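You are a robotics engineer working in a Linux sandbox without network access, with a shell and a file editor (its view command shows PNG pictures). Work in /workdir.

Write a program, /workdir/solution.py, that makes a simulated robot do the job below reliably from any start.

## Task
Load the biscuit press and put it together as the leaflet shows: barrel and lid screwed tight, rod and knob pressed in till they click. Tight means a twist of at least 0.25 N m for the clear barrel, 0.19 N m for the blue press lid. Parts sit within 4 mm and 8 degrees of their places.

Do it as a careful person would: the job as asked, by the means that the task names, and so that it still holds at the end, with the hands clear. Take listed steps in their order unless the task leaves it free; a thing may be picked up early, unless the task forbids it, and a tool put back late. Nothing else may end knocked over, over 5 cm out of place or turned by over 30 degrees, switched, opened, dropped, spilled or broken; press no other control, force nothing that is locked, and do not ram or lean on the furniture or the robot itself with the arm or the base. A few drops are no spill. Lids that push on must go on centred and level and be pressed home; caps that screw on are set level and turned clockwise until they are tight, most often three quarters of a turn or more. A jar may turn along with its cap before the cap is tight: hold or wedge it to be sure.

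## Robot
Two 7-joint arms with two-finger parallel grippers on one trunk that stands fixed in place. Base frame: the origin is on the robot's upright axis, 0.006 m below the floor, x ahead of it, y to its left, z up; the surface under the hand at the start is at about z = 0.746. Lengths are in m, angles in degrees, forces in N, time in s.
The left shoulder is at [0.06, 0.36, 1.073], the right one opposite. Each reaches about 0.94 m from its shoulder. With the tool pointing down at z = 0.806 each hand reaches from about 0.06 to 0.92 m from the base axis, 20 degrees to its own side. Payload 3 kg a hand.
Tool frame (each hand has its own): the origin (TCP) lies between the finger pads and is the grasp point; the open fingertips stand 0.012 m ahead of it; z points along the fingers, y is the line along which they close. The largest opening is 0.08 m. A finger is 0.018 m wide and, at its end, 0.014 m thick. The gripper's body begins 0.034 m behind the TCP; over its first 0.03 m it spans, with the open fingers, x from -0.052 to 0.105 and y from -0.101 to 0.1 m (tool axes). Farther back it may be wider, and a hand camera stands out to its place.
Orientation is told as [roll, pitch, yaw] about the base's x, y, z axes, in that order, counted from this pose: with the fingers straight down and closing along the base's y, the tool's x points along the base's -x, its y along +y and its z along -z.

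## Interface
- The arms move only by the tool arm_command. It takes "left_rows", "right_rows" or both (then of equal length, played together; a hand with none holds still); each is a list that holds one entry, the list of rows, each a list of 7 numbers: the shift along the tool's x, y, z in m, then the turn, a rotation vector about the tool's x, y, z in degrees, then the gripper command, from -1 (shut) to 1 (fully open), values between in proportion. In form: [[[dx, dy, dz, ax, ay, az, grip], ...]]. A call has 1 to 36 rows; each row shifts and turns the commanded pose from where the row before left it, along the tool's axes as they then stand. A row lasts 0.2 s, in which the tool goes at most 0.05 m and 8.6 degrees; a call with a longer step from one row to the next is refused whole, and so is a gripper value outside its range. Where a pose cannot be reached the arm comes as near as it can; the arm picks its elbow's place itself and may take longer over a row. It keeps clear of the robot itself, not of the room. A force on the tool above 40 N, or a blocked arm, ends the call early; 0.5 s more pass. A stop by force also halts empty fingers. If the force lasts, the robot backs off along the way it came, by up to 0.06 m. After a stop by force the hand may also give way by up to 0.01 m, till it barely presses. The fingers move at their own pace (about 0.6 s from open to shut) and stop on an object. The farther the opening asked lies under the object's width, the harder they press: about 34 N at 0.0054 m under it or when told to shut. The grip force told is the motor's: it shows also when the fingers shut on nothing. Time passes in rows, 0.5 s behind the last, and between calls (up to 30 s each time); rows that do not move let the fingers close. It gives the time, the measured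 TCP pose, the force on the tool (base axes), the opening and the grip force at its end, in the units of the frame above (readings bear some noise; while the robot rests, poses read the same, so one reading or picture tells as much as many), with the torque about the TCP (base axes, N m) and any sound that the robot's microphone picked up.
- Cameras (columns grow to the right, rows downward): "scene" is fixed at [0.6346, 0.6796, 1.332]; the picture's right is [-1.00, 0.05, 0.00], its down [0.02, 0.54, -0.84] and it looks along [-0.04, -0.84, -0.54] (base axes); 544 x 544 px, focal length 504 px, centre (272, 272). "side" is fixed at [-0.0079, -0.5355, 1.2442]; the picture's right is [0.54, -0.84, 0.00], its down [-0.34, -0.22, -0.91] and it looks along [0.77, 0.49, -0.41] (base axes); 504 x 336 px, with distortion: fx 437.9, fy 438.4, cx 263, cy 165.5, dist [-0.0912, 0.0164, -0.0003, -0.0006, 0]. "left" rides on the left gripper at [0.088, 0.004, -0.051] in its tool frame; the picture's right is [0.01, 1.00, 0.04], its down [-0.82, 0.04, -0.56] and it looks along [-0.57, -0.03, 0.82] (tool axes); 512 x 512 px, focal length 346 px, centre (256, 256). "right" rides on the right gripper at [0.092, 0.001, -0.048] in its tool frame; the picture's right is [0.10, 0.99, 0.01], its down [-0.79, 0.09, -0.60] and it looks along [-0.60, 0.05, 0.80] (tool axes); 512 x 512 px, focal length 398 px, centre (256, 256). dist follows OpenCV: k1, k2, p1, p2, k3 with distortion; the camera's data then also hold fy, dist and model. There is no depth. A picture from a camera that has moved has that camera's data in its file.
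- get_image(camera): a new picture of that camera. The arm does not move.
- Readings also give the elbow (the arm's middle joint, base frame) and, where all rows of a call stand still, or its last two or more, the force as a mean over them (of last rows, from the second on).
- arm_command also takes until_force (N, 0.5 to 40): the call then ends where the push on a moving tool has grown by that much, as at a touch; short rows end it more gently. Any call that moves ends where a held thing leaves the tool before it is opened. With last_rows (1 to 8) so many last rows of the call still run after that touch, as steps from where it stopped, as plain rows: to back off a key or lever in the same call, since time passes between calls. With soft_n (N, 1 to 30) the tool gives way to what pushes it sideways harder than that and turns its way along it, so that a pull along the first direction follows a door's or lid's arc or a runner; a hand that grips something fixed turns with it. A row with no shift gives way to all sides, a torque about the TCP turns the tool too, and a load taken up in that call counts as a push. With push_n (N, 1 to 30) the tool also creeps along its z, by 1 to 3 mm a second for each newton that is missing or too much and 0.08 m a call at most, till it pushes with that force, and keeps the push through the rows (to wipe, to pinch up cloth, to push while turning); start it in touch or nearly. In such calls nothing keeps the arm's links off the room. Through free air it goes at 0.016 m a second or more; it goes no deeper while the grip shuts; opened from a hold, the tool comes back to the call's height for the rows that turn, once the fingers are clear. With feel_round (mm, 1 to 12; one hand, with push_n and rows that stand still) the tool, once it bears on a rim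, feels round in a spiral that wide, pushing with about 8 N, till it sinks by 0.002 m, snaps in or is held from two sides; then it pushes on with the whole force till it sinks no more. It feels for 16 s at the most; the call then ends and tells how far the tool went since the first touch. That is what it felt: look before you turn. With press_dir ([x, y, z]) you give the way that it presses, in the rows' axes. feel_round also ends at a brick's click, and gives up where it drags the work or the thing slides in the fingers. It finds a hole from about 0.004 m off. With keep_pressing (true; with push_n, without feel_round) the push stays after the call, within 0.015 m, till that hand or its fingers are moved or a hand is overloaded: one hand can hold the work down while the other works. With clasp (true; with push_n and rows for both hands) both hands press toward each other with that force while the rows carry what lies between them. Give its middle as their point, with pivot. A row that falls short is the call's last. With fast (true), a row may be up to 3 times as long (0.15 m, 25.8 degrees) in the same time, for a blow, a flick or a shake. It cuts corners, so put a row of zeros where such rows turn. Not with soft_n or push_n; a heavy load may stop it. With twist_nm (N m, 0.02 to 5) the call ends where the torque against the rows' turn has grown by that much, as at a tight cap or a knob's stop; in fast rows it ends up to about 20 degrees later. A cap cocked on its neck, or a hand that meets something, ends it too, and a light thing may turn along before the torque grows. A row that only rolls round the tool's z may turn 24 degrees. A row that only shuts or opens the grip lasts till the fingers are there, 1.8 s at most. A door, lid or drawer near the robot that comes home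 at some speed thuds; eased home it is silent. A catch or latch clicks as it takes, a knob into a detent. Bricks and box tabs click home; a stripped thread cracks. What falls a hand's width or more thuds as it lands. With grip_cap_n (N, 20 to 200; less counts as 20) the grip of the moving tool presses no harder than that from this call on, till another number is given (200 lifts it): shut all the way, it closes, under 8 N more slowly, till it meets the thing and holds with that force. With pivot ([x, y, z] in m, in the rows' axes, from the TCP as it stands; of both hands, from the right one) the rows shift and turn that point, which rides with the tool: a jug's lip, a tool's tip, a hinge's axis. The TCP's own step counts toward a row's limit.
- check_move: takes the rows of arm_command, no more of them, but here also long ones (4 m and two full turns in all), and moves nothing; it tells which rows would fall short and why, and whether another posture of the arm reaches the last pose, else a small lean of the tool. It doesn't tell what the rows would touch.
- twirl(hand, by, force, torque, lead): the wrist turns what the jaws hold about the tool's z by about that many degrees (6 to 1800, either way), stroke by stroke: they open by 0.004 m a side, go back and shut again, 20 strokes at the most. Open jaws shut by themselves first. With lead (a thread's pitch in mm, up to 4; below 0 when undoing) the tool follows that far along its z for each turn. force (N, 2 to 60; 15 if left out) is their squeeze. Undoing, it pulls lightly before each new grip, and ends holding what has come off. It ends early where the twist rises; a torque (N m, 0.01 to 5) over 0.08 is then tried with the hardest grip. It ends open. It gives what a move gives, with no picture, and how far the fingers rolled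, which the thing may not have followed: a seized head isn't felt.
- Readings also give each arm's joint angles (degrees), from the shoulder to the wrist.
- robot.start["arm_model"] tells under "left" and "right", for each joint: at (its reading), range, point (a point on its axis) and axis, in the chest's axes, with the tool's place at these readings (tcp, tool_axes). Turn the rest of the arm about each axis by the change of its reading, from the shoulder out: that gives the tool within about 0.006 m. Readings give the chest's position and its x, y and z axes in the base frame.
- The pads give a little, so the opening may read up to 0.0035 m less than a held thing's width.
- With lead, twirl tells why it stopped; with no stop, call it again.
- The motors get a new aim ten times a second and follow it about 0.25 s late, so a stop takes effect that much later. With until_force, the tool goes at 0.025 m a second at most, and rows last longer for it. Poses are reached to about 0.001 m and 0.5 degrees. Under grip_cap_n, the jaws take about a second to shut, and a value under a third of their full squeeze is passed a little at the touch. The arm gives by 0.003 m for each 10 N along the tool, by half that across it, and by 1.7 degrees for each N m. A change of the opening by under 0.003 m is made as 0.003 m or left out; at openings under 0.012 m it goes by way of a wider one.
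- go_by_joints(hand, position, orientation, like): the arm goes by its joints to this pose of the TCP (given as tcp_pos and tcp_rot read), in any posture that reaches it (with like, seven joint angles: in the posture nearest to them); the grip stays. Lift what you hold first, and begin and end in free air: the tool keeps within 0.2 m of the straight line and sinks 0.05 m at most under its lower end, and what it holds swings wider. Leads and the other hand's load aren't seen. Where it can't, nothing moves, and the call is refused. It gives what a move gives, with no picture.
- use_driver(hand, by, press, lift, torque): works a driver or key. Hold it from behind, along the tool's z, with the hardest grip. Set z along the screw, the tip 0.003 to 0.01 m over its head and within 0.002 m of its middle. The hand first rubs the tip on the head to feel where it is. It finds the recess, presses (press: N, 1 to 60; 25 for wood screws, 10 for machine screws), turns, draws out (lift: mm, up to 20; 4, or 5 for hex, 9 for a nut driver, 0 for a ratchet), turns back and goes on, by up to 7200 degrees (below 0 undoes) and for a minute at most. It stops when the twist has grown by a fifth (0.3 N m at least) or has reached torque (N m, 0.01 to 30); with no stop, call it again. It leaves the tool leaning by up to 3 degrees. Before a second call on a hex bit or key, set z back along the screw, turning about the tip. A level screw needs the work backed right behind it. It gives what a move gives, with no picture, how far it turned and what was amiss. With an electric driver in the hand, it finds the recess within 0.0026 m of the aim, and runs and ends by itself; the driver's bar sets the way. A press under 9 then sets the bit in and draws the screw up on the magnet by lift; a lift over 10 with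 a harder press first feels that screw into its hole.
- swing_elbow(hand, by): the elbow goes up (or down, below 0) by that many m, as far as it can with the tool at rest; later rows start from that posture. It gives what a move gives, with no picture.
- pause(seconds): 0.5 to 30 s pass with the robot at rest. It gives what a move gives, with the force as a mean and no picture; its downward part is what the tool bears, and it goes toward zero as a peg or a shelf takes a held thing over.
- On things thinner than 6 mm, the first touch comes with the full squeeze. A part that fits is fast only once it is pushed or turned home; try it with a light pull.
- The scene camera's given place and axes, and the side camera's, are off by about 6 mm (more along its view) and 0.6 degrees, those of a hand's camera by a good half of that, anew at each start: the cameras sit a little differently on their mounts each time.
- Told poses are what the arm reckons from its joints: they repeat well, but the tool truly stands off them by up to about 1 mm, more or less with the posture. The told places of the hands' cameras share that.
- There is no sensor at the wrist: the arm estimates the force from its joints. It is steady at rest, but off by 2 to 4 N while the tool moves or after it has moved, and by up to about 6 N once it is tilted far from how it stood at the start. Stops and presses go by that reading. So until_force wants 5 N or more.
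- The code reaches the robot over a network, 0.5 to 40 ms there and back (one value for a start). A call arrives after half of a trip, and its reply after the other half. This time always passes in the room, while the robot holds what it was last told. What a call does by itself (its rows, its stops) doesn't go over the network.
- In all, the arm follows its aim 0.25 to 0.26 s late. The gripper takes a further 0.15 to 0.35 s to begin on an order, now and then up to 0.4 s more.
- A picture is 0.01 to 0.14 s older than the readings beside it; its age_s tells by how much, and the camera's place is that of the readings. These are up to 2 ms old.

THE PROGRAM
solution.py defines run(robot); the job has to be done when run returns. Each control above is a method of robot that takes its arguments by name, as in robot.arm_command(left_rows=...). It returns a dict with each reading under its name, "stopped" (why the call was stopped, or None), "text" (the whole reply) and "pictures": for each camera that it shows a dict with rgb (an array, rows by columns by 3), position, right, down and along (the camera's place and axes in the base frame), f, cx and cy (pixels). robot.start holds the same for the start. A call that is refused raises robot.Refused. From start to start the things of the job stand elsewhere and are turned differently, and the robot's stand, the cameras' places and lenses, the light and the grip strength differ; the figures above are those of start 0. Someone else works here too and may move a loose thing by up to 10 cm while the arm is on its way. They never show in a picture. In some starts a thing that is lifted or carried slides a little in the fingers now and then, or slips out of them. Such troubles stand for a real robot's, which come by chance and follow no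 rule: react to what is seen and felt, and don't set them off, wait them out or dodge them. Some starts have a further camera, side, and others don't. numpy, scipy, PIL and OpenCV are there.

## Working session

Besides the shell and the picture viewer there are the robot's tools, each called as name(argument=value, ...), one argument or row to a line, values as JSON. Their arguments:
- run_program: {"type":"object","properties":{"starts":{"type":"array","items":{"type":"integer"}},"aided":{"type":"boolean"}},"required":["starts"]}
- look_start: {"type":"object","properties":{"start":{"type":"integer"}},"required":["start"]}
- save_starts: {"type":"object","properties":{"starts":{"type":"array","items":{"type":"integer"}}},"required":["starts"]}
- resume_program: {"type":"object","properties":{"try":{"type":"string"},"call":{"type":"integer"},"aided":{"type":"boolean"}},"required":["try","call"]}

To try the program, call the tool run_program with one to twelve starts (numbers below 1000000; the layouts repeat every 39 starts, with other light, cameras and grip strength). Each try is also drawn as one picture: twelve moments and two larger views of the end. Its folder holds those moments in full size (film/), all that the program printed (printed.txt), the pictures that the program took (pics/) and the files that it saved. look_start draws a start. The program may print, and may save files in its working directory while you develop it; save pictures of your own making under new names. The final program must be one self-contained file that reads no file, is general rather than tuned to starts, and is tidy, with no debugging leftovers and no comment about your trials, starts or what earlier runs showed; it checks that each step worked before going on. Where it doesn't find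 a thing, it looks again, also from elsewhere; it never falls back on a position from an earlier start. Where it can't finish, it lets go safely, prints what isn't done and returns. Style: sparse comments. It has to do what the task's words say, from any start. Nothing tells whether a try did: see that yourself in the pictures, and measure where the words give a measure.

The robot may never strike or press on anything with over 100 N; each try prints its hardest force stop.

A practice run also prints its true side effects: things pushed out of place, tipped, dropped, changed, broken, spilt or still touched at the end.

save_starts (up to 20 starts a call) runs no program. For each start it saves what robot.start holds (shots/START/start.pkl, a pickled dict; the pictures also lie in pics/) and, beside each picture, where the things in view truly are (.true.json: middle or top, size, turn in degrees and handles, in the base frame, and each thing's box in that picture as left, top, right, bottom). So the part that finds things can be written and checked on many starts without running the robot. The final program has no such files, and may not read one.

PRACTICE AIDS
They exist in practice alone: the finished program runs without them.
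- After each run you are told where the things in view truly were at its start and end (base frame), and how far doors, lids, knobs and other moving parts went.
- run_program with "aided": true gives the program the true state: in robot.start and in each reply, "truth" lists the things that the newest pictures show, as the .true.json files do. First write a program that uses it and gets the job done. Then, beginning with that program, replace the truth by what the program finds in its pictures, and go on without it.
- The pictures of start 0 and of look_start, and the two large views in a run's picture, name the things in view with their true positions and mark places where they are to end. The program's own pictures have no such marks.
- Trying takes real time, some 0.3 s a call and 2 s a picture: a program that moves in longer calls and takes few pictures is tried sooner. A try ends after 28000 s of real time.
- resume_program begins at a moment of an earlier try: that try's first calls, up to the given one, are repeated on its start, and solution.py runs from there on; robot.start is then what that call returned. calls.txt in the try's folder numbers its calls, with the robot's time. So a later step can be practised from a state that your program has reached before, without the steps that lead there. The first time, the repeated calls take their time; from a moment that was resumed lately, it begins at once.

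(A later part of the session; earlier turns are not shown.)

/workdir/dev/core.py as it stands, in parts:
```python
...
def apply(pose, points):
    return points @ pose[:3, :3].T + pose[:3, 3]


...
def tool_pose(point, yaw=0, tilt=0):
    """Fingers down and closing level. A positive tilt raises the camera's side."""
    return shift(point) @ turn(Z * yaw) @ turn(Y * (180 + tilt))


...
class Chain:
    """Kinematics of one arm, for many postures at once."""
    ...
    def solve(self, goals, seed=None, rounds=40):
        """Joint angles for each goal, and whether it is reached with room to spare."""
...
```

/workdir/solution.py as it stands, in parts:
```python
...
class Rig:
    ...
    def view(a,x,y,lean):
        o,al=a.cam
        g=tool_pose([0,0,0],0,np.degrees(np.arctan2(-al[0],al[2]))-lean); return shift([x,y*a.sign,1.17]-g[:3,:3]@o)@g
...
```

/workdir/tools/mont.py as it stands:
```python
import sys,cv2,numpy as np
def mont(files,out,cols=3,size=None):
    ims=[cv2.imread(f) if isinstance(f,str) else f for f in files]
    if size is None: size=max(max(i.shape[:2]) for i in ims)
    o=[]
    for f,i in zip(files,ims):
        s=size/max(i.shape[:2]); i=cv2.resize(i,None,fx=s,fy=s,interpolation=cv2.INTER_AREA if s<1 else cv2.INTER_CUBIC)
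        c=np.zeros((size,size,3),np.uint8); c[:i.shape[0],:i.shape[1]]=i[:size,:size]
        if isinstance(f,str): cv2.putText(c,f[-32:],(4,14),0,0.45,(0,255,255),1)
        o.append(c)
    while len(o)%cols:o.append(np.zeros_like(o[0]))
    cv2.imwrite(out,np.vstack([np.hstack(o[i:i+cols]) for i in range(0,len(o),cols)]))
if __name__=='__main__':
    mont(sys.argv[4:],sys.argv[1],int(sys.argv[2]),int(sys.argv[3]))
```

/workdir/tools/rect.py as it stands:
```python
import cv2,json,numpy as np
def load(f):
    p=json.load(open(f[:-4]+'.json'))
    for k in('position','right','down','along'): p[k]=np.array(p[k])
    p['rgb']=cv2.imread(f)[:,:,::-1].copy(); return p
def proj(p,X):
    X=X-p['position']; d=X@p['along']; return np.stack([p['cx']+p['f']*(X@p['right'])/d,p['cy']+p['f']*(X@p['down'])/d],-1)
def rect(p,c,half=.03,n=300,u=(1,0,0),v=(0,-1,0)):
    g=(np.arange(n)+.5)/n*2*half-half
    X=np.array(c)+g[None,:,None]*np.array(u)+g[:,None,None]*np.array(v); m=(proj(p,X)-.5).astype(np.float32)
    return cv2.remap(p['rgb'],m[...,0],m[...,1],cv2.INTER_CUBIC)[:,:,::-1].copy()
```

run_program(
  starts=[129,130,131,132,133,134,135,136],
  aided=true,
)

```text
start 129: the program ran to its end; ended at 39 s after 62 calls; force stops 0; side effects: none; picture: runs/027_start129/film.png
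truly, at the start (base frame, m): press foot middle [0.576, -0.524, 0.742], turned 120.0 degrees; star disc middle [0.773, -0.167, 0.761], turned -101.0 degrees; chilled dough log middle [0.727, -0.041, 0.768], turned 28.0 degrees; white piston middle [0.587, -0.334, 0.744], turned -154.0 degrees; red dosing collar middle [0.861, -0.174, 0.739], turned 66.0 degrees; black cross handle middle [0.641, -0.425, 0.738], turned -178.0 degrees; clear barrel middle [0.82, -0.326, 0.753], turned -123.0 degrees; piston rod middle [0.738, -0.223, 0.777], turned 148.0 degrees; blue press lid middle [0.46, -0.366, 0.743], turned 38.0 degrees; blue end knob middle [0.622, -0.368, 0.739], turned -152.0 degrees; biscuit chimney middle [0.673, 0.167, 0.75], turned -84.0 degrees; biscuit fence middle [0.824, 0.1, 0.754], turned -71.0 degrees; parts holder middle [0.756, -0.19, 0.745], turned -119.0 degrees; biscuit fence middle [0.855, 0.01, 0.754], turned -71.0 degrees; red lollipop middle [0.915, 0.011, 0.768], turned -71.0 degrees; biscuit rack middle [0.866, 0.065, 0.739], turned -71.0 degrees
truly, at the end (base frame, m): press foot middle [0.576, -0.524, 0.742], turned 120.0 degrees; star disc middle [0.773, -0.167, 0.761], turned -101.0 degrees; chilled dough log middle [0.727, -0.041, 0.768], turned 28.0 degrees; white piston middle [0.587, -0.334, 0.744], turned -154.0 degrees; red dosing collar middle [0.861, -0.174, 0.739], turned 66.0 degrees; black cross handle middle [0.641, -0.425, 0.738], turned -178.0 degrees; clear barrel middle [0.82, -0.326, 0.753], turned -123.0 degrees; piston rod middle [0.738, -0.223, 0.777], turned 148.0 degrees; blue press lid middle [0.46, -0.366, 0.743], turned 38.0 degrees; blue end knob middle [0.622, -0.368, 0.739], turned -152.0 degrees

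start 130: the program ran to its end; ended at 42 s after 62 calls; force stops 0; side effects: none; picture: runs/027_start130/film.png
truly, at the start (base frame, m): press foot middle [0.581, 0.057, 0.744], turned -118.0 degrees; star disc middle [0.515, 0.209, 0.765], turned -65.0 degrees; chilled dough log middle [0.59, 0.196, 0.772], turned 68.0 degrees; white piston middle [0.396, 0.001, 0.746], turned 27.0 degrees; red dosing collar middle [0.61, 0.262, 0.741], turned 7.0 degrees; black cross handle middle [0.575, -0.154, 0.74], turned 4.0 degrees; clear barrel middle [0.742, 0.17, 0.756], turned -90.0 degrees; piston rod middle [0.502, 0.139, 0.782], turned 131.0 degrees; blue press lid middle [0.699, -0.123, 0.745], turned 16.0 degrees; blue end knob middle [0.653, 0.131, 0.741], turned 136.0 degrees; red lollipop middle [0.649, 0.448, 0.77], turned -123.0 degrees; biscuit fence middle [0.611, 0.496, 0.755], turned -123.0 degrees; biscuit tree middle [0.687, 0.507, 0.771], turned -123.0 degrees; biscuit chimney middle [0.51, 0.525, 0.751], turned -37.0 degrees; parts holder middle [0.511, 0.179, 0.747], turned -103.0 degrees; biscuit rack middle [0.662, 0.521, 0.74], turned -123.0 degrees
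truly, at the end (base frame, m): press foot middle [0.581, 0.057, 0.744], turned -118.0 degrees; star disc middle [0.515, 0.209, 0.765], turned -65.0 degrees; chilled dough log middle [0.59, 0.196, 0.772], turned 68.0 degrees; white piston middle [0.396, 0.001, 0.746], turned 27.0 degrees; red dosing collar middle [0.61, 0.262, 0.741], turned 7.0 degrees; black cross handle middle [0.575, -0.154, 0.74], turned 4.0 degrees; clear barrel middle [0.742, 0.17, 0.756], turned -90.0 degrees; piston rod middle [0.502, 0.139, 0.782], turned 131.0 degrees; blue press lid middle [0.699, -0.123, 0.745], turned 16.0 degrees; blue end knob middle [0.653, 0.131, 0.741], turned 136.0 degrees; biscuit chimney middle [0.51, 0.525, 0.751], turned -37.0 degrees; red lollipop middle [0.649, 0.448, 0.77], turned -123.0 degrees; biscuit fence middle [0.611, 0.496, 0.755], turned -123.0 degrees; biscuit tree middle [0.687, 0.507, 0.771], turned -123.0 degrees; biscuit rack middle [0.662, 0.521, 0.74], turned -123.0 degrees; biscuit fence middle [0.664, 0.577, 0.755], turned -123.0 degrees

start 131: the program ran to its end; ended at 40 s after 62 calls; force stops 0; side effects: none; picture: runs/027_start131/film.png
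truly, at the start (base frame, m): press foot middle [0.704, -0.217, 0.745], turned -61.0 degrees; star disc middle [0.591, 0.107, 0.765], turned 107.0 degrees; chilled dough log middle [0.751, 0.146, 0.773], turned 96.0 degrees; white piston middle [0.545, -0.291, 0.747], turned 150.0 degrees; red dosing collar middle [0.854, 0.001, 0.742], turned -76.0 degrees; black cross handle middle [0.673, -0.046, 0.741], turned 119.0 degrees; clear barrel middle [0.748, 0.031, 0.757], turned 139.0 degrees; piston rod middle [0.598, 0.039, 0.783], turned 178.0 degrees; blue press lid middle [0.579, -0.146, 0.746], turned 108.0 degrees; blue end knob middle [0.635, -0.053, 0.742], turned 141.0 degrees; parts holder middle [0.596, 0.079, 0.748], turned -87.0 degrees; biscuit fence middle [0.766, 0.262, 0.758], turned -104.0 degrees; red lollipop middle [0.82, 0.228, 0.773], turned -104.0 degrees
truly, at the end (base frame, m): press foot middle [0.704, -0.217, 0.745], turned -61.0 degrees; star disc middle [0.591, 0.107, 0.765], turned 107.0 degrees; chilled dough log middle [0.751, 0.146, 0.773], turned 96.0 degrees; white piston middle [0.545, -0.291, 0.747], turned 150.0 degrees; red dosing collar middle [0.854, 0.001, 0.742], turned -76.0 degrees; black cross handle middle [0.673, -0.046, 0.741], turned 119.0 degrees; clear barrel middle [0.748, 0.031, 0.757], turned 139.0 degrees; piston rod middle [0.598, 0.039, 0.783], turned 178.0 degrees; blue press lid middle [0.579, -0.146, 0.746], turned 108.0 degrees; blue end knob middle [0.635, -0.053, 0.742], turned 141.0 degrees; biscuit chimney middle [0.685, 0.388, 0.753], turned -69.0 degrees

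start 132: the program ran to its end; ended at 41 s after 62 calls; force stops 0; side effects: none; picture: runs/027_start132/film.png
truly, at the start (base frame, m): press foot middle [0.611, -0.283, 0.754], turned 94.0 degrees; star disc middle [0.616, -0.045, 0.775], turned 113.0 degrees; chilled dough log middle [0.846, -0.263, 0.783], turned 75.0 degrees; white piston middle [0.774, -0.423, 0.756], turned -173.0 degrees; red dosing collar middle [0.828, -0.081, 0.75], turned 134.0 degrees; black cross handle middle [0.83, -0.526, 0.749], turned 66.0 degrees; clear barrel middle [0.83, -0.183, 0.766], turned 11.0 degrees; piston rod middle [0.608, -0.121, 0.794], turned 100.0 degrees; blue press lid middle [0.596, -0.37, 0.755], turned 72.0 degrees; blue end knob middle [0.745, -0.205, 0.751], turned -4.0 degrees; parts holder middle [0.609, -0.079, 0.757], turned -92.0 degrees; biscuit chimney middle [0.759, 0.252, 0.76], turned -92.0 degrees; biscuit fence middle [0.86, 0.203, 0.764], turned -67.0 degrees; biscuit fence middle [0.896, 0.117, 0.764], turned -67.0 degrees
truly, at the end (base frame, m): press foot middle [0.611, -0.283, 0.754], turned 94.0 degrees; star disc middle [0.616, -0.045, 0.775], turned 113.0 degrees; chilled dough log middle [0.846, -0.263, 0.783], turned 75.0 degrees; white piston middle [0.774, -0.423, 0.756], turned -173.0 degrees; red dosing collar middle [0.828, -0.081, 0.75], turned 134.0 degrees; black cross handle middle [0.83, -0.526, 0.749], turned 66.0 degrees; clear barrel middle [0.83, -0.183, 0.766], turned 11.0 degrees; piston rod middle [0.608, -0.121, 0.794], turned 100.0 degrees; blue press lid middle [0.596, -0.37, 0.755], turned 72.0 degrees; blue end knob middle [0.745, -0.205, 0.751], turned -4.0 degrees

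start 133: the program ran to its end; ended at 44 s after 62 calls; force stops 0; side effects: none; picture: runs/027_start133/film.png
truly, at the start (base frame, m): press foot middle [0.724, 0.114, 0.751], turned -169.0 degrees; star disc middle [0.714, 0.332, 0.771], turned 99.0 degrees; chilled dough log middle [0.577, 0.252, 0.779], turned 159.0 degrees; white piston middle [0.751, -0.004, 0.753], turned 1.0 degrees; red dosing collar middle [0.818, 0.127, 0.748], turned 150.0 degrees; black cross handle middle [0.611, -0.076, 0.746], turned 46.0 degrees; clear barrel middle [0.62, 0.065, 0.763], turned 179.0 degrees; piston rod middle [0.71, 0.259, 0.789], turned 79.0 degrees; blue press lid middle [0.625, -0.228, 0.752], turned -152.0 degrees; blue end knob middle [0.846, 0.197, 0.748], turned 145.0 degrees; parts holder middle [0.711, 0.299, 0.754], turned -92.0 degrees; biscuit chimney middle [0.729, 0.545, 0.757], turned -101.0 degrees; biscuit fence middle [0.872, 0.474, 0.762], turned -52.0 degrees; biscuit fence middle [0.929, 0.4, 0.762], turned -52.0 degrees; biscuit tree middle [0.9, 0.528, 0.776], turned -52.0 degrees; press leaflet middle [0.984, 0.056, 0.861], turned -106.0 degrees
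truly, at the end (base frame, m): press foot middle [0.724, 0.114, 0.751], turned -169.0 degrees; star disc middle [0.714, 0.332, 0.771], turned 99.0 degrees; chilled dough log middle [0.577, 0.252, 0.779], turned 159.0 degrees; white piston middle [0.751, -0.004, 0.753], turned 1.0 degrees; red dosing collar middle [0.818, 0.127, 0.748], turned 150.0 degrees; black cross handle middle [0.611, -0.076, 0.746], turned 46.0 degrees; clear barrel middle [0.62, 0.065, 0.763], turned 179.0 degrees; piston rod middle [0.71, 0.259, 0.789], turned 79.0 degrees; blue press lid middle [0.625, -0.228, 0.752], turned -152.0 degrees; blue end knob middle [0.846, 0.197, 0.748], turned 145.0 degrees; parts holder middle [0.711, 0.299, 0.754], turned -92.0 degrees; biscuit chimney middle [0.729, 0.545, 0.757], turned -101.0 degrees

start 134: the program ran to its end; ended at 43 s after 62 calls; force stops 0; side effects: none; picture: runs/027_start134/film.png
truly, at the start (base frame, m): press foot middle [0.873, -0.077, 0.747], turned 97.0 degrees; star disc middle [0.617, 0.025, 0.768], turned 27.0 degrees; chilled dough log middle [0.731, 0.141, 0.776], turned 56.0 degrees; white piston middle [0.681, -0.121, 0.749], turned 18.0 degrees; red dosing collar middle [0.762, -0.09, 0.743], turned -145.0 degrees; black cross handle middle [0.77, -0.203, 0.742], turned 159.0 degrees; clear barrel middle [0.777, 0.021, 0.759], turned -173.0 degrees; piston rod middle [0.572, -0.04, 0.787], turned 170.0 degrees; blue press lid middle [0.602, -0.299, 0.748], turned 155.0 degrees; blue end knob middle [0.709, -0.081, 0.744], turned 17.0 degrees; parts holder middle [0.596, -0.005, 0.75], turned -124.0 degrees; biscuit chimney middle [0.754, 0.329, 0.752], turned -101.0 degrees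; biscuit fence middle [0.847, 0.185, 0.758], turned -104.0 degrees; red lollipop middle [0.898, 0.152, 0.772], turned -104.0 degrees; biscuit fence middle [0.871, 0.278, 0.758], turned -104.0 degrees; biscuit rack middle [0.887, 0.224, 0.743], turned -104.0 degrees
truly, at the end (base frame, m): press foot middle [0.873, -0.077, 0.747], turned 97.0 degrees; star disc middle [0.617, 0.025, 0.768], turned 27.0 degrees; chilled dough log middle [0.731, 0.141, 0.776], turned 56.0 degrees; white piston middle [0.681, -0.121, 0.749], turned 18.0 degrees; red dosing collar middle [0.762, -0.09, 0.743], turned -145.0 degrees; black cross handle middle [0.77, -0.203, 0.742], turned 159.0 degrees; clear barrel middle [0.777, 0.021, 0.759], turned -173.0 degrees; piston rod middle [0.572, -0.04, 0.787], turned 170.0 degrees; blue press lid middle [0.602, -0.299, 0.748], turned 155.0 degrees; blue end knob middle [0.709, -0.081, 0.744], turned 17.0 degrees

start 135: the program ran to its end; ended at 41 s after 62 calls; force stops 0; side effects: none; picture: runs/027_start135/film.png
truly, at the start (base frame, m): press foot middle [0.73, 0.106, 0.754], turned -175.0 degrees; star disc middle [0.61, 0.172, 0.775], turned -75.0 degrees; chilled dough log middle [0.714, -0.074, 0.782], turned -170.0 degrees; white piston middle [0.511, -0.267, 0.755], turned -16.0 degrees; red dosing collar middle [0.538, -0.071, 0.75], turned -104.0 degrees; black cross handle middle [0.718, -0.008, 0.749], turned -9.0 degrees; clear barrel middle [0.475, -0.056, 0.766], turned 99.0 degrees; piston rod middle [0.59, 0.095, 0.793], turned -140.0 degrees; blue press lid middle [0.523, -0.151, 0.754], turned -172.0 degrees; blue end knob middle [0.407, 0.095, 0.75], turned -59.0 degrees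; parts holder middle [0.599, 0.136, 0.757], turned -102.0 degrees; biscuit fence middle [0.765, 0.298, 0.764], turned -54.0 degrees; biscuit chimney middle [0.556, 0.386, 0.761], turned -100.0 degrees; biscuit fence middle [0.709, 0.375, 0.764], turned -54.0 degrees; red lollipop middle [0.822, 0.316, 0.778], turned -54.0 degrees; biscuit tree middle [0.782, 0.371, 0.779], turned -54.0 degrees
truly, at the end (base frame, m): press foot middle [0.73, 0.106, 0.754], turned -175.0 degrees; star disc middle [0.61, 0.172, 0.775], turned -75.0 degrees; chilled dough log middle [0.714, -0.074, 0.782], turned -170.0 degrees; white piston middle [0.511, -0.267, 0.755], turned -16.0 degrees; red dosing collar middle [0.538, -0.071, 0.75], turned -104.0 degrees; black cross handle middle [0.718, -0.008, 0.749], turned -9.0 degrees; clear barrel middle [0.475, -0.056, 0.766], turned 99.0 degrees; piston rod middle [0.59, 0.095, 0.793], turned -140.0 degrees; blue press lid middle [0.523, -0.151, 0.754], turned -172.0 degrees; blue end knob middle [0.407, 0.095, 0.75], turned -59.0 degrees; biscuit chimney middle [0.556, 0.386, 0.761], turned -100.0 degrees; biscuit fence middle [0.709, 0.375, 0.764], turned -54.0 degrees; biscuit tree middle [0.74, 0.43, 0.779], turned -54.0 degrees

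start 136: the program ran to its end; ended at 42 s after 62 calls; force stops 0; side effects: none; picture: runs/027_start136/film.png
truly, at the start (base frame, m): press foot middle [0.527, -0.035, 0.754], turned 162.0 degrees; star disc middle [0.581, 0.316, 0.775], turned -86.0 degrees; chilled dough log middle [0.785, 0.398, 0.783], turned -100.0 degrees; white piston middle [0.491, 0.08, 0.756], turned 116.0 degrees; red dosing collar middle [0.57, 0.157, 0.751], turned 107.0 degrees; black cross handle middle [0.798, 0.183, 0.75], turned -116.0 degrees; clear barrel middle [0.783, 0.005, 0.766], turned 25.0 degrees; piston rod middle [0.591, 0.247, 0.793], turned -146.0 degrees; blue press lid middle [0.666, -0.171, 0.755], turned 56.0 degrees; blue end knob middle [0.706, 0.123, 0.751], turned -29.0 degrees; parts holder middle [0.582, 0.287, 0.757], turned -78.0 degrees; biscuit chimney middle [0.6, 0.51, 0.76], turned -118.0 degrees; biscuit fence middle [0.692, 0.49, 0.765], turned -78.0 degrees; red lollipop middle [0.75, 0.484, 0.779], turned -78.0 degrees; biscuit rack middle [0.709, 0.542, 0.75], turned -78.0 degrees; biscuit tree middle [0.736, 0.55, 0.78], turned -78.0 degrees
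truly, at the end (base frame, m): press foot middle [0.527, -0.035, 0.754], turned 162.0 degrees; star disc middle [0.581, 0.316, 0.775], turned -86.0 degrees; chilled dough log middle [0.785, 0.398, 0.783], turned -100.0 degrees; white piston middle [0.491, 0.08, 0.756], turned 116.0 degrees; red dosing collar middle [0.57, 0.157, 0.751], turned 107.0 degrees; black cross handle middle [0.798, 0.183, 0.75], turned -116.0 degrees; clear barrel middle [0.783, 0.005, 0.766], turned 25.0 degrees; piston rod middle [0.591, 0.247, 0.793], turned -146.0 degrees; blue press lid middle [0.666, -0.171, 0.755], turned 56.0 degrees; blue end knob middle [0.706, 0.123, 0.751], turned -29.0 degrees; biscuit chimney middle [0.6, 0.51, 0.76], turned -118.0 degrees; parts holder middle [0.582, 0.287, 0.757], turned -78.0 degrees; biscuit fence middle [0.692, 0.49, 0.765], turned -78.0 degrees; biscuit fence middle [0.672, 0.582, 0.765], turned -78.0 degrees; red lollipop middle [0.75, 0.484, 0.779], turned -78.0 degrees
```

```bash
cd /workdir && cat runs/027_start*/printed.txt | cut -c1-300 | head; python3 - <<'E'
import pickle,sys; sys.path.insert(0,'tools')
from mont import mont
v,T=pickle.load(open('runs/027_start131/survey.pkl','rb'))
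mont([v[i]['rgb'][:,:,::-1].copy() for i in (1,4,7,10,16,19,22,25)],'/tmp/m.png',4,450)
print(T.keys()); print(T['rod']); print(T['handle']); print(T['barrel']); print(v[0].keys())
E
```

```text
dict_keys(['foot', 'disc', 'dough', 'piston', 'collar', 'handle', 'barrel', 'rod', 'lid', 'knob', 'holder', 'fence', 'lollipop', 'chimney', 'tree', 'rack', 'leaflet'])
{'name': 'piston rod', 'centre': [0.598, 0.039, 0.783], 'size': [0.012, 0.012, 0.092], 'yaw': 178.0, 'tilt': 0, 'foot_top_z': [0.737, 0.829]}
{'name': 'black cross handle', 'centre': [0.673, -0.046, 0.741], 'size': [0.084, 0.022, 0.016], 'yaw': 119.0, 'tilt': 0, 'foot_top_z': [0.733, 0.749]}
{'name': 'clear barrel', 'centre': [0.748, 0.031, 0.757], 'size': [0.048, 0.048, 0.1], 'yaw': 139.0, 'tilt': 90, 'foot_top_z': [0.733, 0.781]}
dict_keys(['hand', 'tcp', 'width', 'position', 'right', 'down', 'along', 'f', 'cx', 'cy', 'age_s', 'rgb'])
```

View /tmp/m.png

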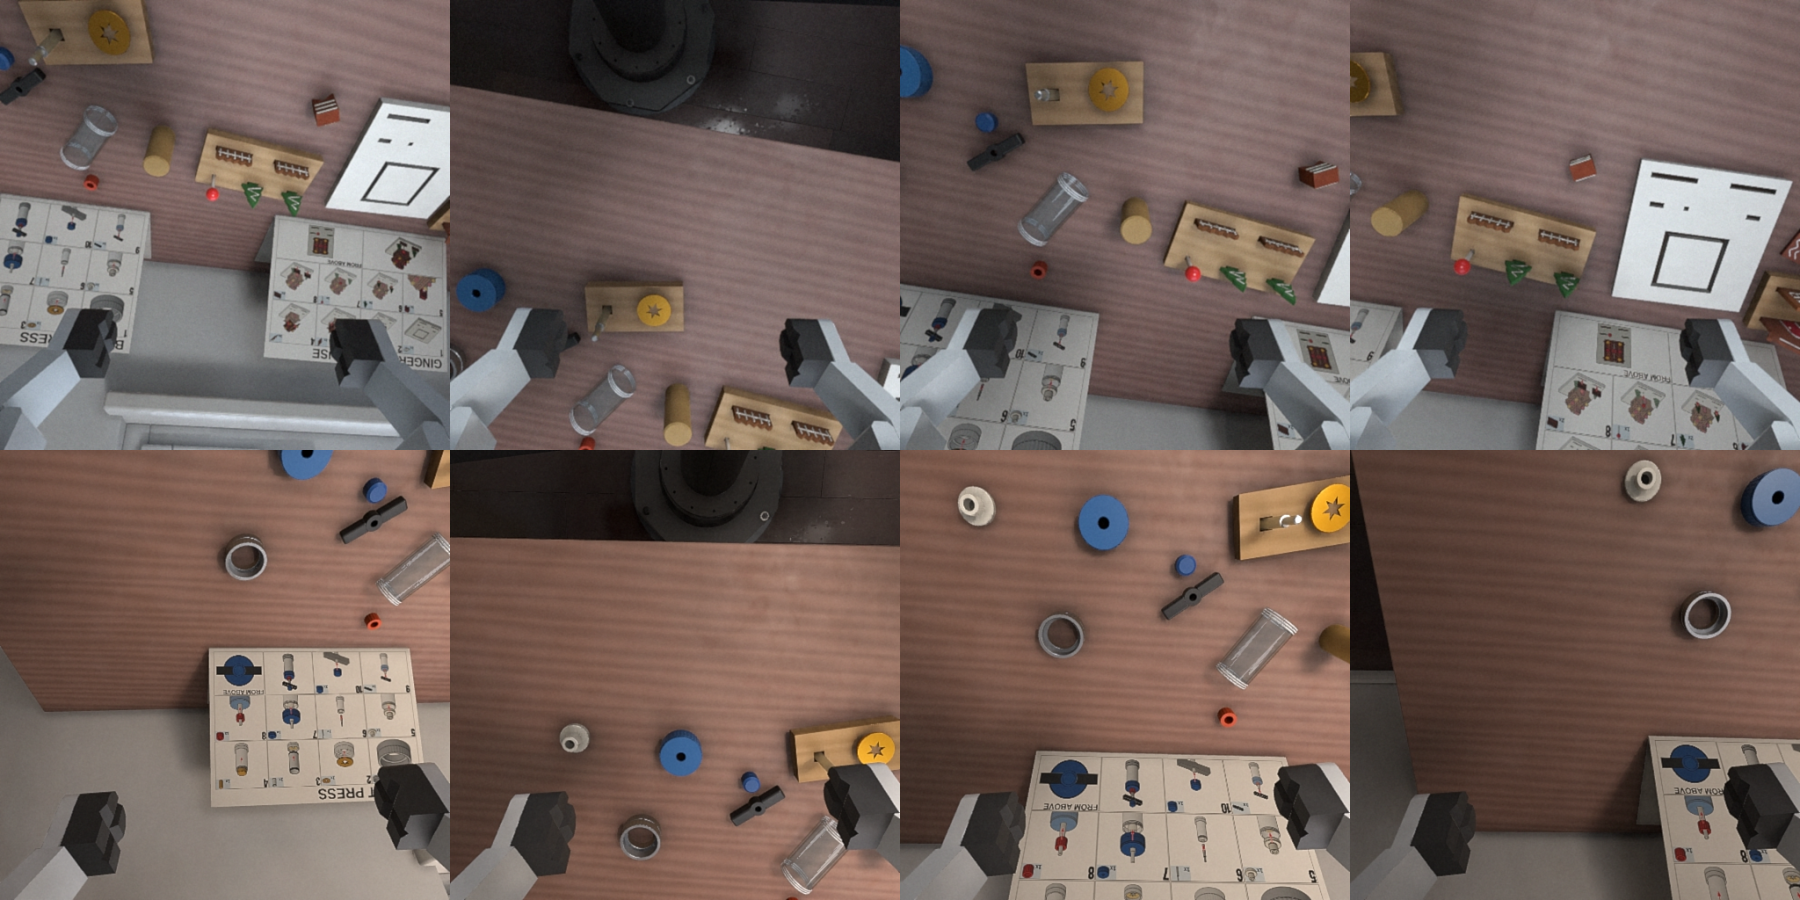

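```bash
cd /workdir && cat > /tmp/col.py <<'E'
import pickle,sys,glob,numpy as np,cv2; sys.path.insert(0,'tools')
from rect import proj
R=dict(foot=.027,disc=.018,dough=.008,piston=.013,collar=.009,handle=0,lid=.018,knob=.004,barrel=0,holder=0,rod=0)
out={n:[] for n in [*R,'table']}
for f in sorted(glob.glob('runs/02[67]*/survey.pkl')):
    V,T=pickle.load(open(f,'rb'))
    if len(V)>8: V=[v for i,v in enumerate(V) if i%3==1]
    for v in V:
        im=cv2.GaussianBlur(v['rgb'].astype(np.float32),(0,0),.7)+8
        g=np.stack(np.meshgrid(np.arange(.42,.8,.01),np.arange(-.5,.5,.01),[.74]),-1).reshape(-1,3); p=proj(v,g).astype(int); p=p[(p>0).all(1)&(p[:,0]<511)&(p[:,1]<330)]
        tb=np.median(im[p[:,1],p[:,0]],0); out['table'].append([np.log(tb[0]/tb[1]),np.log(tb[2]/tb[1]),0,tb.max()])
        for n,r in R.items():
            t=T[n]; c=np.array([*t['centre'][:2],t['foot_top_z'][1]]); a=np.linspace(0,6.28,24)
            P=c+r*np.stack([np.cos(a),np.sin(a),0*a],1)
            if n=='piston': P[:,2]-=.012
            if n=='holder': P[:,2]-=.006
            if n=='rod': P[:,2]-=np.linspace(.03,.06,24)
            if n=='barrel': P[:,2]-=.024; P+=np.random.randn(24,3)*.005
            if n=='handle': y=np.radians(t['yaw']); P=c+np.linspace(-.035,.035,24)[:,None]*[np.cos(y),np.sin(y),0]-[0,0,.006]
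            p=proj(v,P).astype(int)
            if (p>5).all() and (p[:,0]<505).all() and ((p[:,1]<330).all() or (abs(p[:,0]-256)<90).all() and (p[:,1]<505).all()):
                s=im[p[:,1],p[:,0]]
                if n=='collar': s=s[np.argsort(s[:,1]/s[:,0])[:10]]
                if n=='foot': s=s[np.argsort(-s[:,2]/s[:,0])[:10]]
                m=np.median(s,0); out[n].append([np.log(m[0]/m[1]),np.log(m[2]/m[1]),np.log(m.mean()/tb.mean()),m.max()])
np.set_printoptions(precision=2,suppress=True,linewidth=200)
for n,l in out.items():
    l=np.array(l); print(f'{n:7}',len(l),*[np.percentile(l[:,i],[1,10,50,90,99]) for i in range(4)])
E
python3 /tmp/col.py
```

```text
foot    53 [-0.12 -0.06  0.01  0.05  0.08] [-0.09 -0.06 -0.    0.05  0.13] [-0.49 -0.19  0.19  0.63  0.8 ] [ 72.49  88.19 135.25 195.02 241.65]
disc    68 [-0.02  0.11  0.21  0.31  0.38] [-1.48 -1.24 -0.98 -0.69 -0.29] [-0.91 -0.6  -0.01  0.44  0.64] [ 67.88  93.36 153.94 232.66 262.69]
dough   53 [0.06 0.11 0.19 0.28 0.31] [-0.82 -0.66 -0.54 -0.45 -0.32] [-0.07  0.07  0.32  0.51  0.64] [120.55 149.55 192.55 240.93 247.94]
piston  61 [-0.07 -0.03  0.04  0.08  0.1 ] [-0.17 -0.12 -0.07 -0.01  0.06] [0.05 0.22 0.44 0.62 0.9 ] [108.54 144.77 183.27 217.85 251.71]
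collar  67 [0.55 0.73 0.95 1.28 1.34] [-0.82 -0.51 -0.22  0.02  0.18] [-1.22 -0.86 -0.36  0.11  0.27] [ 53.98  82.65 142.48 217.63 251.11]
handle  62 [-0.08 -0.06  0.02  0.06  0.11] [-0.12 -0.08 -0.02  0.04  0.07] [-1.13 -1.   -0.63 -0.3  -0.04] [ 33.06  42.99  61.79  85.74 110.99]
lid     56 [-0.67 -0.58 -0.44 -0.22 -0.18] [0.21 0.32 0.4  0.51 0.53] [-0.71 -0.36 -0.06  0.19  0.44] [ 81.46 110.46 151.25 195.54 260.05]
knob    66 [-0.61 -0.55 -0.41 -0.23  0.01] [-0.15  0.31  0.43  0.57  0.61] [-0.53 -0.44 -0.09  0.23  0.43] [ 88.6  102.76 139.71 187.59 246.78]
barrel  64 [-0.08 -0.05  0.01  0.07  0.11] [-0.13 -0.1  -0.03  0.03  0.05] [-0.25 -0.1   0.07  0.22  0.43] [ 81.94  94.44 124.52 164.48 180.01]
holder  76 [0.05 0.13 0.19 0.25 0.27] [-1.03 -0.51 -0.28 -0.15 -0.09] [-0.84 -0.25  0.04  0.36  0.52] [ 72.31 104.95 145.13 184.55 200.27]
rod     64 [-0.01  0.06  0.18  0.25  0.3 ] [-0.41 -0.34 -0.22 -0.1   0.03] [-0.53 -0.45 -0.18  0.1   0.3 ] [ 71.73  89.1  113.66 138.51 192.4 ]
table   176 [0.03 0.09 0.15 0.23 0.28] [-0.42 -0.32 -0.17 -0.09 -0.03] [0. 0. 0. 0. 0.] [ 86.3  102.67 127.89 160.12 177.48]
```

```bash
cd /workdir && cat > dev/view.py <<'E'
def corners(low, high):
    return np.stack(np.meshgrid(*np.transpose([low, high])), -1).reshape(-1, 3)


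def finger_boxes(width):
    """Opposite corners of the pads and of the fingers above them, in the tool frame."""
    boxes = np.array([[[-0.009, 0, -0.005], [0.009, 0.014, 0.012]], [[-0.0105, 0.002, -0.034], [0.0105, 0.025, -0.005]]])
    boxes += Y * width / 2
    return np.sort(np.concatenate([boxes, boxes * [1, -1, 1]]), axis=1)


class View:
    """One picture of a hand camera. The offset is what is known of its mount's error, in tool axes."""

    def __init__(self, picture, tool, width, offset):
        self.tool, self.width, self.offset = tool, width, offset
        self.told = np.array(picture["position"], float)
        self.axes = np.array([picture["right"], picture["down"], picture["along"]], float)
        self.focal, self.centre = picture["f"], np.array([picture["cx"], picture["cy"]]) - 0.5
        self.image = np.log(np.asarray(picture["rgb"], np.float32) + 8)
        self.free = np.zeros(self.image.shape[:2], np.float32)
        self.free[3:-3, 3:-3] = 1
        for low, high in finger_boxes(width):
            self.blank(apply(tool, corners(low - 0.004, high + 0.004)))

    @property
    def position(self):
        return self.told + self.tool[:3, :3] @ self.offset

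    def project(self, points):
        local = (points - self.position) @ self.axes.T
        return self.focal * local[..., :2] / np.maximum(local[..., 2:], 0.005) + self.centre

    def rays(self, pixels):
        return (pixels - self.centre) / self.focal @ self.axes[:2] + self.axes[2]

    def blank(self, points):
        cv2.fillConvexPoly(self.free, cv2.convexHull(self.project(points).astype(np.int32)), 0)

    def sees(self, points):
        return sample(self.free, self.project(points)) > 0.99


def sample(image, pixels):
    flat = pixels.reshape(-1, 2).astype(np.float32)
    padded = np.pad(flat, ((0, 256 - len(flat) % 256), (0, 0))).reshape(-1, 256, 2)
    values = cv2.remap(image, padded, None, cv2.INTER_LINEAR).reshape(-1, *image.shape[2:])
    return values[:len(flat)].reshape(pixels.shape[:-1] + image.shape[2:])


def stereo(view, others):
    """Sweeps level planes through pictures taken side by side.

    Returns the table's height, the points that stand above it, and the pixels that show bare table."""
    def detail(one):
        light = np.exp(one.image / 2)
        return cv2.GaussianBlur(light, (0, 0), 0.9) - cv2.GaussianBlur(light, (0, 0), 5)

    frame = np.float32([[128, 128], [384, 128], [384, 384], [128, 384]])
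    rays = view.rays(frame)
    nearness = np.linspace(1 / 1.4, 1 / 0.11, 140)
    own, details = detail(view), [detail(other) for other in others]
    costs = []
    for drop in 1 / nearness:
        cost, valid = 0, view.free
        for other, image in zip(others, details):
            seen = other.project(view.position - rays * drop / rays[:, 2:]).astype(np.float32)
            warp = cv2.getPerspectiveTransform(seen, frame), own.shape[1::-1]
            cost = cost + cv2.absdiff(cv2.warpPerspective(image, *warp), own)
            valid = valid * cv2.warpPerspective(other.free, *warp, flags=cv2.INTER_NEAREST)
        cost = cv2.transform(cost, np.ones((1, 3))) + 1000 * (1 - valid)
        costs.append(cv2.blur(cost, (7, 7))[::2, ::2])
    return np.array(costs), nearness
E
cat > /tmp/st.py <<'E'
import pickle,sys,time; sys.path.insert(0,'tools')
from mont import mont
exec(open('dev/core.py').read()); exec(open('dev/view.py').read())
V,T=pickle.load(open(f'runs/027_start{sys.argv[1]}/survey.pkl','rb'))
V=[View(v,v['tcp'],v['width'],np.zeros(3)) for v in V]; ims=[]
zt=T['foot']['foot_top_z'][0]
for i in (1,4,7,16,22,25):
    t=time.time(); c,n=stereo(V[i],[V[i-1],V[i+1]]); z=V[i].position[2]-1/n
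    b=c.argmin(0); best=c.min(0); idx=np.arange(len(c))[:,None,None]
    second=np.where(abs(idx-b)>3,c,99).min(0)
    low=c[z<zt+.006].min(0)
    it=np.argmin(abs(z-zt))
    ok=(best<.7*second)&(best<.6*low)&(c[it]<15)
    h=z[b]-zt
    im=cv2.applyColorMap((np.sqrt(np.clip(h/.3,0,1))*255).astype(np.uint8),cv2.COLORMAP_JET); rgb=(np.exp(V[i].image)-8)[::2,::2,::-1].astype(np.uint8)
    rgb[ok]=im[ok]; ims.append(rgb); print(time.time()-t,ok.sum(),np.median(best))
mont(ims,'/tmp/m.png',3,512)
E
python3 /tmp/st.py 131
```

```text
1.2593302726745605 8130 0.5097461
0.8920764923095703 802 0.53295785
0.7909078598022461 4673 0.4579702
1.1152713298797607 8335 0.30628043
0.7722396850585938 10141 0.36518958
0.7993788719177246 2638 0.33085746
```

View /tmp/m.png

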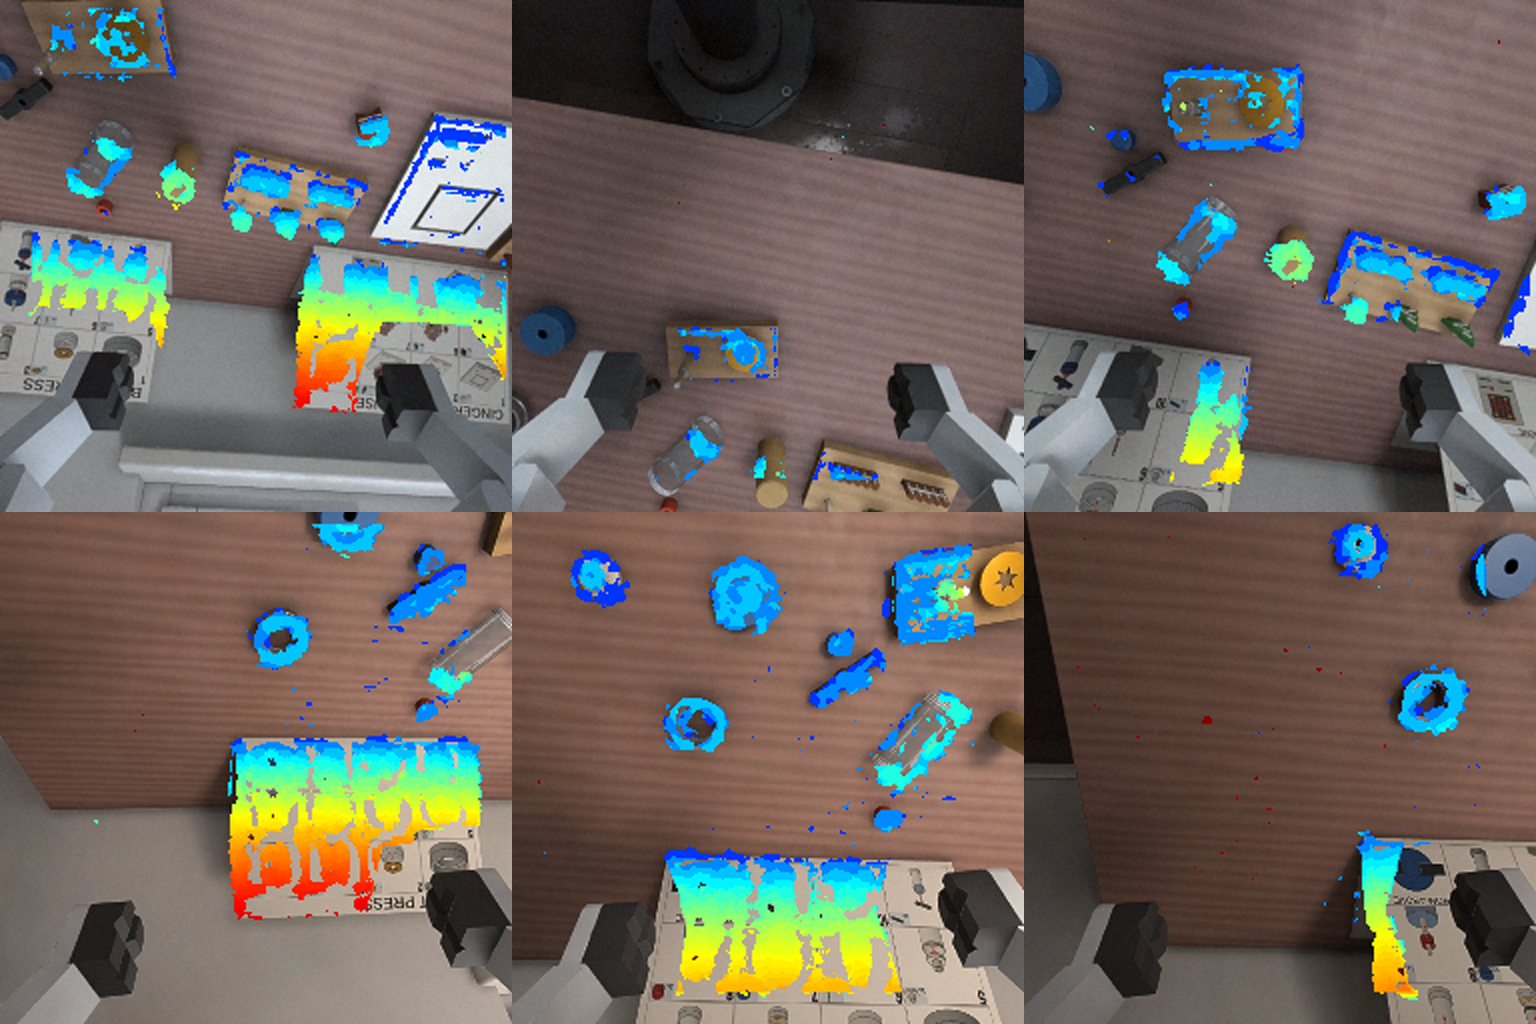

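```bash
cd /workdir && ls runs/024_start16; head -c 1500 runs/024_start16/printed.txt; python3 - <<'E'
import pickle
exec(open('dev/core.py').read())
s=pickle.load(open('shots/16/start.pkl','rb'))
np.set_printoptions(precision=0,suppress=True,linewidth=200)
for h in('left','right'):
    print(s['arm_model'][h]['range'],np.round(s['arm_model'][h]['axis'][6]))
    c=Chain(s['arm_model'][h],s); c.REST=np.array([0,0,0,120,0,60,-45.])
    for t in (0,40,86):
        ys=np.arange(-180,180,30); j,ok=c.solve([tool_pose([.5,0,.86],y,t) for y in ys])
        print(h,t,[(int(y),int(a[6])) for y,a,o in zip(ys,j,ok) if o])
E
```

```text
calls.txt
film
film.png
pics
printed.txt
solution.py
Ro r 392.2 [0.5039, -0.034, 0.86] [-0.3, 39.9, -85.6] F [1.0, 0.2, 1.2] [-0.14, 0.03, 0.24] w 0.0799 0.0 
 l 392.2 [0.5038, -0.0293, 0.8078] [-2.0, 88.3, 86.9] F [1.7, -1.0, -0.5] [-0.3, -0.05, 0.01] w 0.0475 40.5 
   T lid [0.504, -0.035, 0.858] 94.0 0 [0.845, 0.871]
   T foot [0.504, -0.035, 0.751] 54.0 0 [0.738, 0.764]
Lo r 393.5 [0.5036, -0.0341, 0.8602] [-0.4, 40.0, -85.6] F [-0.2, -0.6, 0.9] [-0.09, 0.11, 0.18] w 0.0799 0.1 
 l 393.5 [0.5034, -0.0295, 0.8077] [-2.3, 88.3, 86.6] F [0.0, -2.2, -2.5] [-0.45, -0.04, 0.1] w 0.0799 0.0 
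   T lid [0.492, -0.03, 0.858] 106.0 0 [0.845, 0.871]
   T foot [0.491, -0.03, 0.751] 66.0 0 [0.738, 0.764]
a r 394.3 [0.5054, -0.0529, 0.883] [-0.3, 40.0, -85.6] F [0.6, 1.3, 0.8] [-0.27, 0.01, 0.11] w 0.0799 0.0 
 l 394.3 [0.5036, -0.0292, 0.8078] [-2.6, 88.3, 86.3] F [0.3, -1.8, -2.3] [-0.43, -0.05, 0.03] w 0.0799 0.0 
   T lid [0.492, -0.033, 0.858] 111.0 0 [0.845, 0.871]
   T foot [0.492, -0.033, 0.751] 71.0 0 [0.738, 0.764]
b r 395.3 [0.5095, -0.1126, 0.9029] [-0.3, 40.1, -85.5] F [0.8, 1.5, 2.2] [-0.29, 0.02, 0.14] w 0.0799 0.1 
 l 395.3 [0.5036, -0.0297, 0.8078] [-2.6, 88.3, 86.2] F [1.1, -2.6, -1.8] [-0.38, -0.03, -0.07] w 0.0799 0.0 
   T lid [0.492, -0.033, 0.858] 111.0 0 [0.845, 0.871]
   T foot [0.492, -0.033, 0.751] 71.0 0 [0.738, 0.764]
c r 396.5 [0.5108, -0.1134, 1.0025] [-0.2, 40.0, -85.6] F [0.8, 1.2, 0.0] [-0.06, 0.06, 0.09] w 0.0799 0.0 
 l 396.5 [0.5037, -0.0298, 0.8077] [-2.2, 88.3, 86.6] F [0.2, -2.3, -1.3] [-0.33, -0.05[[-164.0, 164.0], [-99.0, 99.0], [-164.0, 164.0], [6.0, 174.0], [-164.0, 164.0], [-33.0, 179.0], [-209.0, 119.0]] [-0.  0.  1.]
left 0 [(-180, -132), (-150, -103), (-120, -73), (-90, -43), (-60, -13), (-30, 15), (0, 45), (30, 75), (60, 105), (150, -162)]
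left 40 [(-180, -53), (-150, -48), (-120, -39), (-90, -26), (-60, -9), (-30, 10), (0, 29), (30, 43), (60, 52), (90, 54), (120, 43), (150, -58)]
left 86 [(-180, -15), (-150, -24), (-120, -32), (-90, -38), (30, 41), (60, 31), (90, 15), (120, -3)]
[[-164.0, 164.0], [-99.0, 99.0], [-164.0, 164.0], [6.0, 174.0], [-164.0, 164.0], [-33.0, 179.0], [-209.0, 119.0]] [-0. -0. -1.]
right 0 [(-180, -132), (-150, -162), (-60, 105), (-30, 75), (0, 45), (30, 15), (60, -13), (90, -43), (120, -73), (150, -103)]
right 40 [(-180, -53), (-150, -58), (-120, 43), (-90, 54), (-60, 52), (-30, 43), (0, 29), (30, 10), (60, -9), (90, -26), (120, -39), (150, -48)]
right 86 [(-180, -15), (-120, -3), (-90, 15), (-60, 31), (-30, 41), (90, -39), (120, -32), (150, -24)]
```

```bash
cd /workdir && ls runs/010_start16/pics/*.png | tr '\n' ' ' | sed 's#runs/010_start16/pics/##g'; python3 - <<'E'
import pickle,sys,cv2,numpy as np; sys.path.insert(0,'tools')
from mont import mont
from rect import proj
ims=[]
for s in (129,132,134,136):
    V,T=pickle.load(open(f'runs/027_start{s}/survey.pkl','rb'))
    for n in 'foot handle barrel rod piston knob'.split():
        c=np.array(T[n]['centre']); best=min(V,key=lambda v:np.linalg.norm(proj(v,c)-[256,250])+400*abs(np.linalg.norm((v['position']-c)[:2])-.2))
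        p=proj(best,c); h=dict(knob=20,barrel=60,piston=30).get(n,45)
        ims.append(cv2.getRectSubPix(best['rgb'],(2*h,2*h),tuple(p))[:,:,::-1].copy())
mont(ims,'/tmp/m.png',6,250)
E
```

```text
149_left.png 154_left.png 165_left.png 169_left.png 175_left.png 185_left.png 190_left.png 195_left.png 202_left.png 204_left.png 218_left.png 
```

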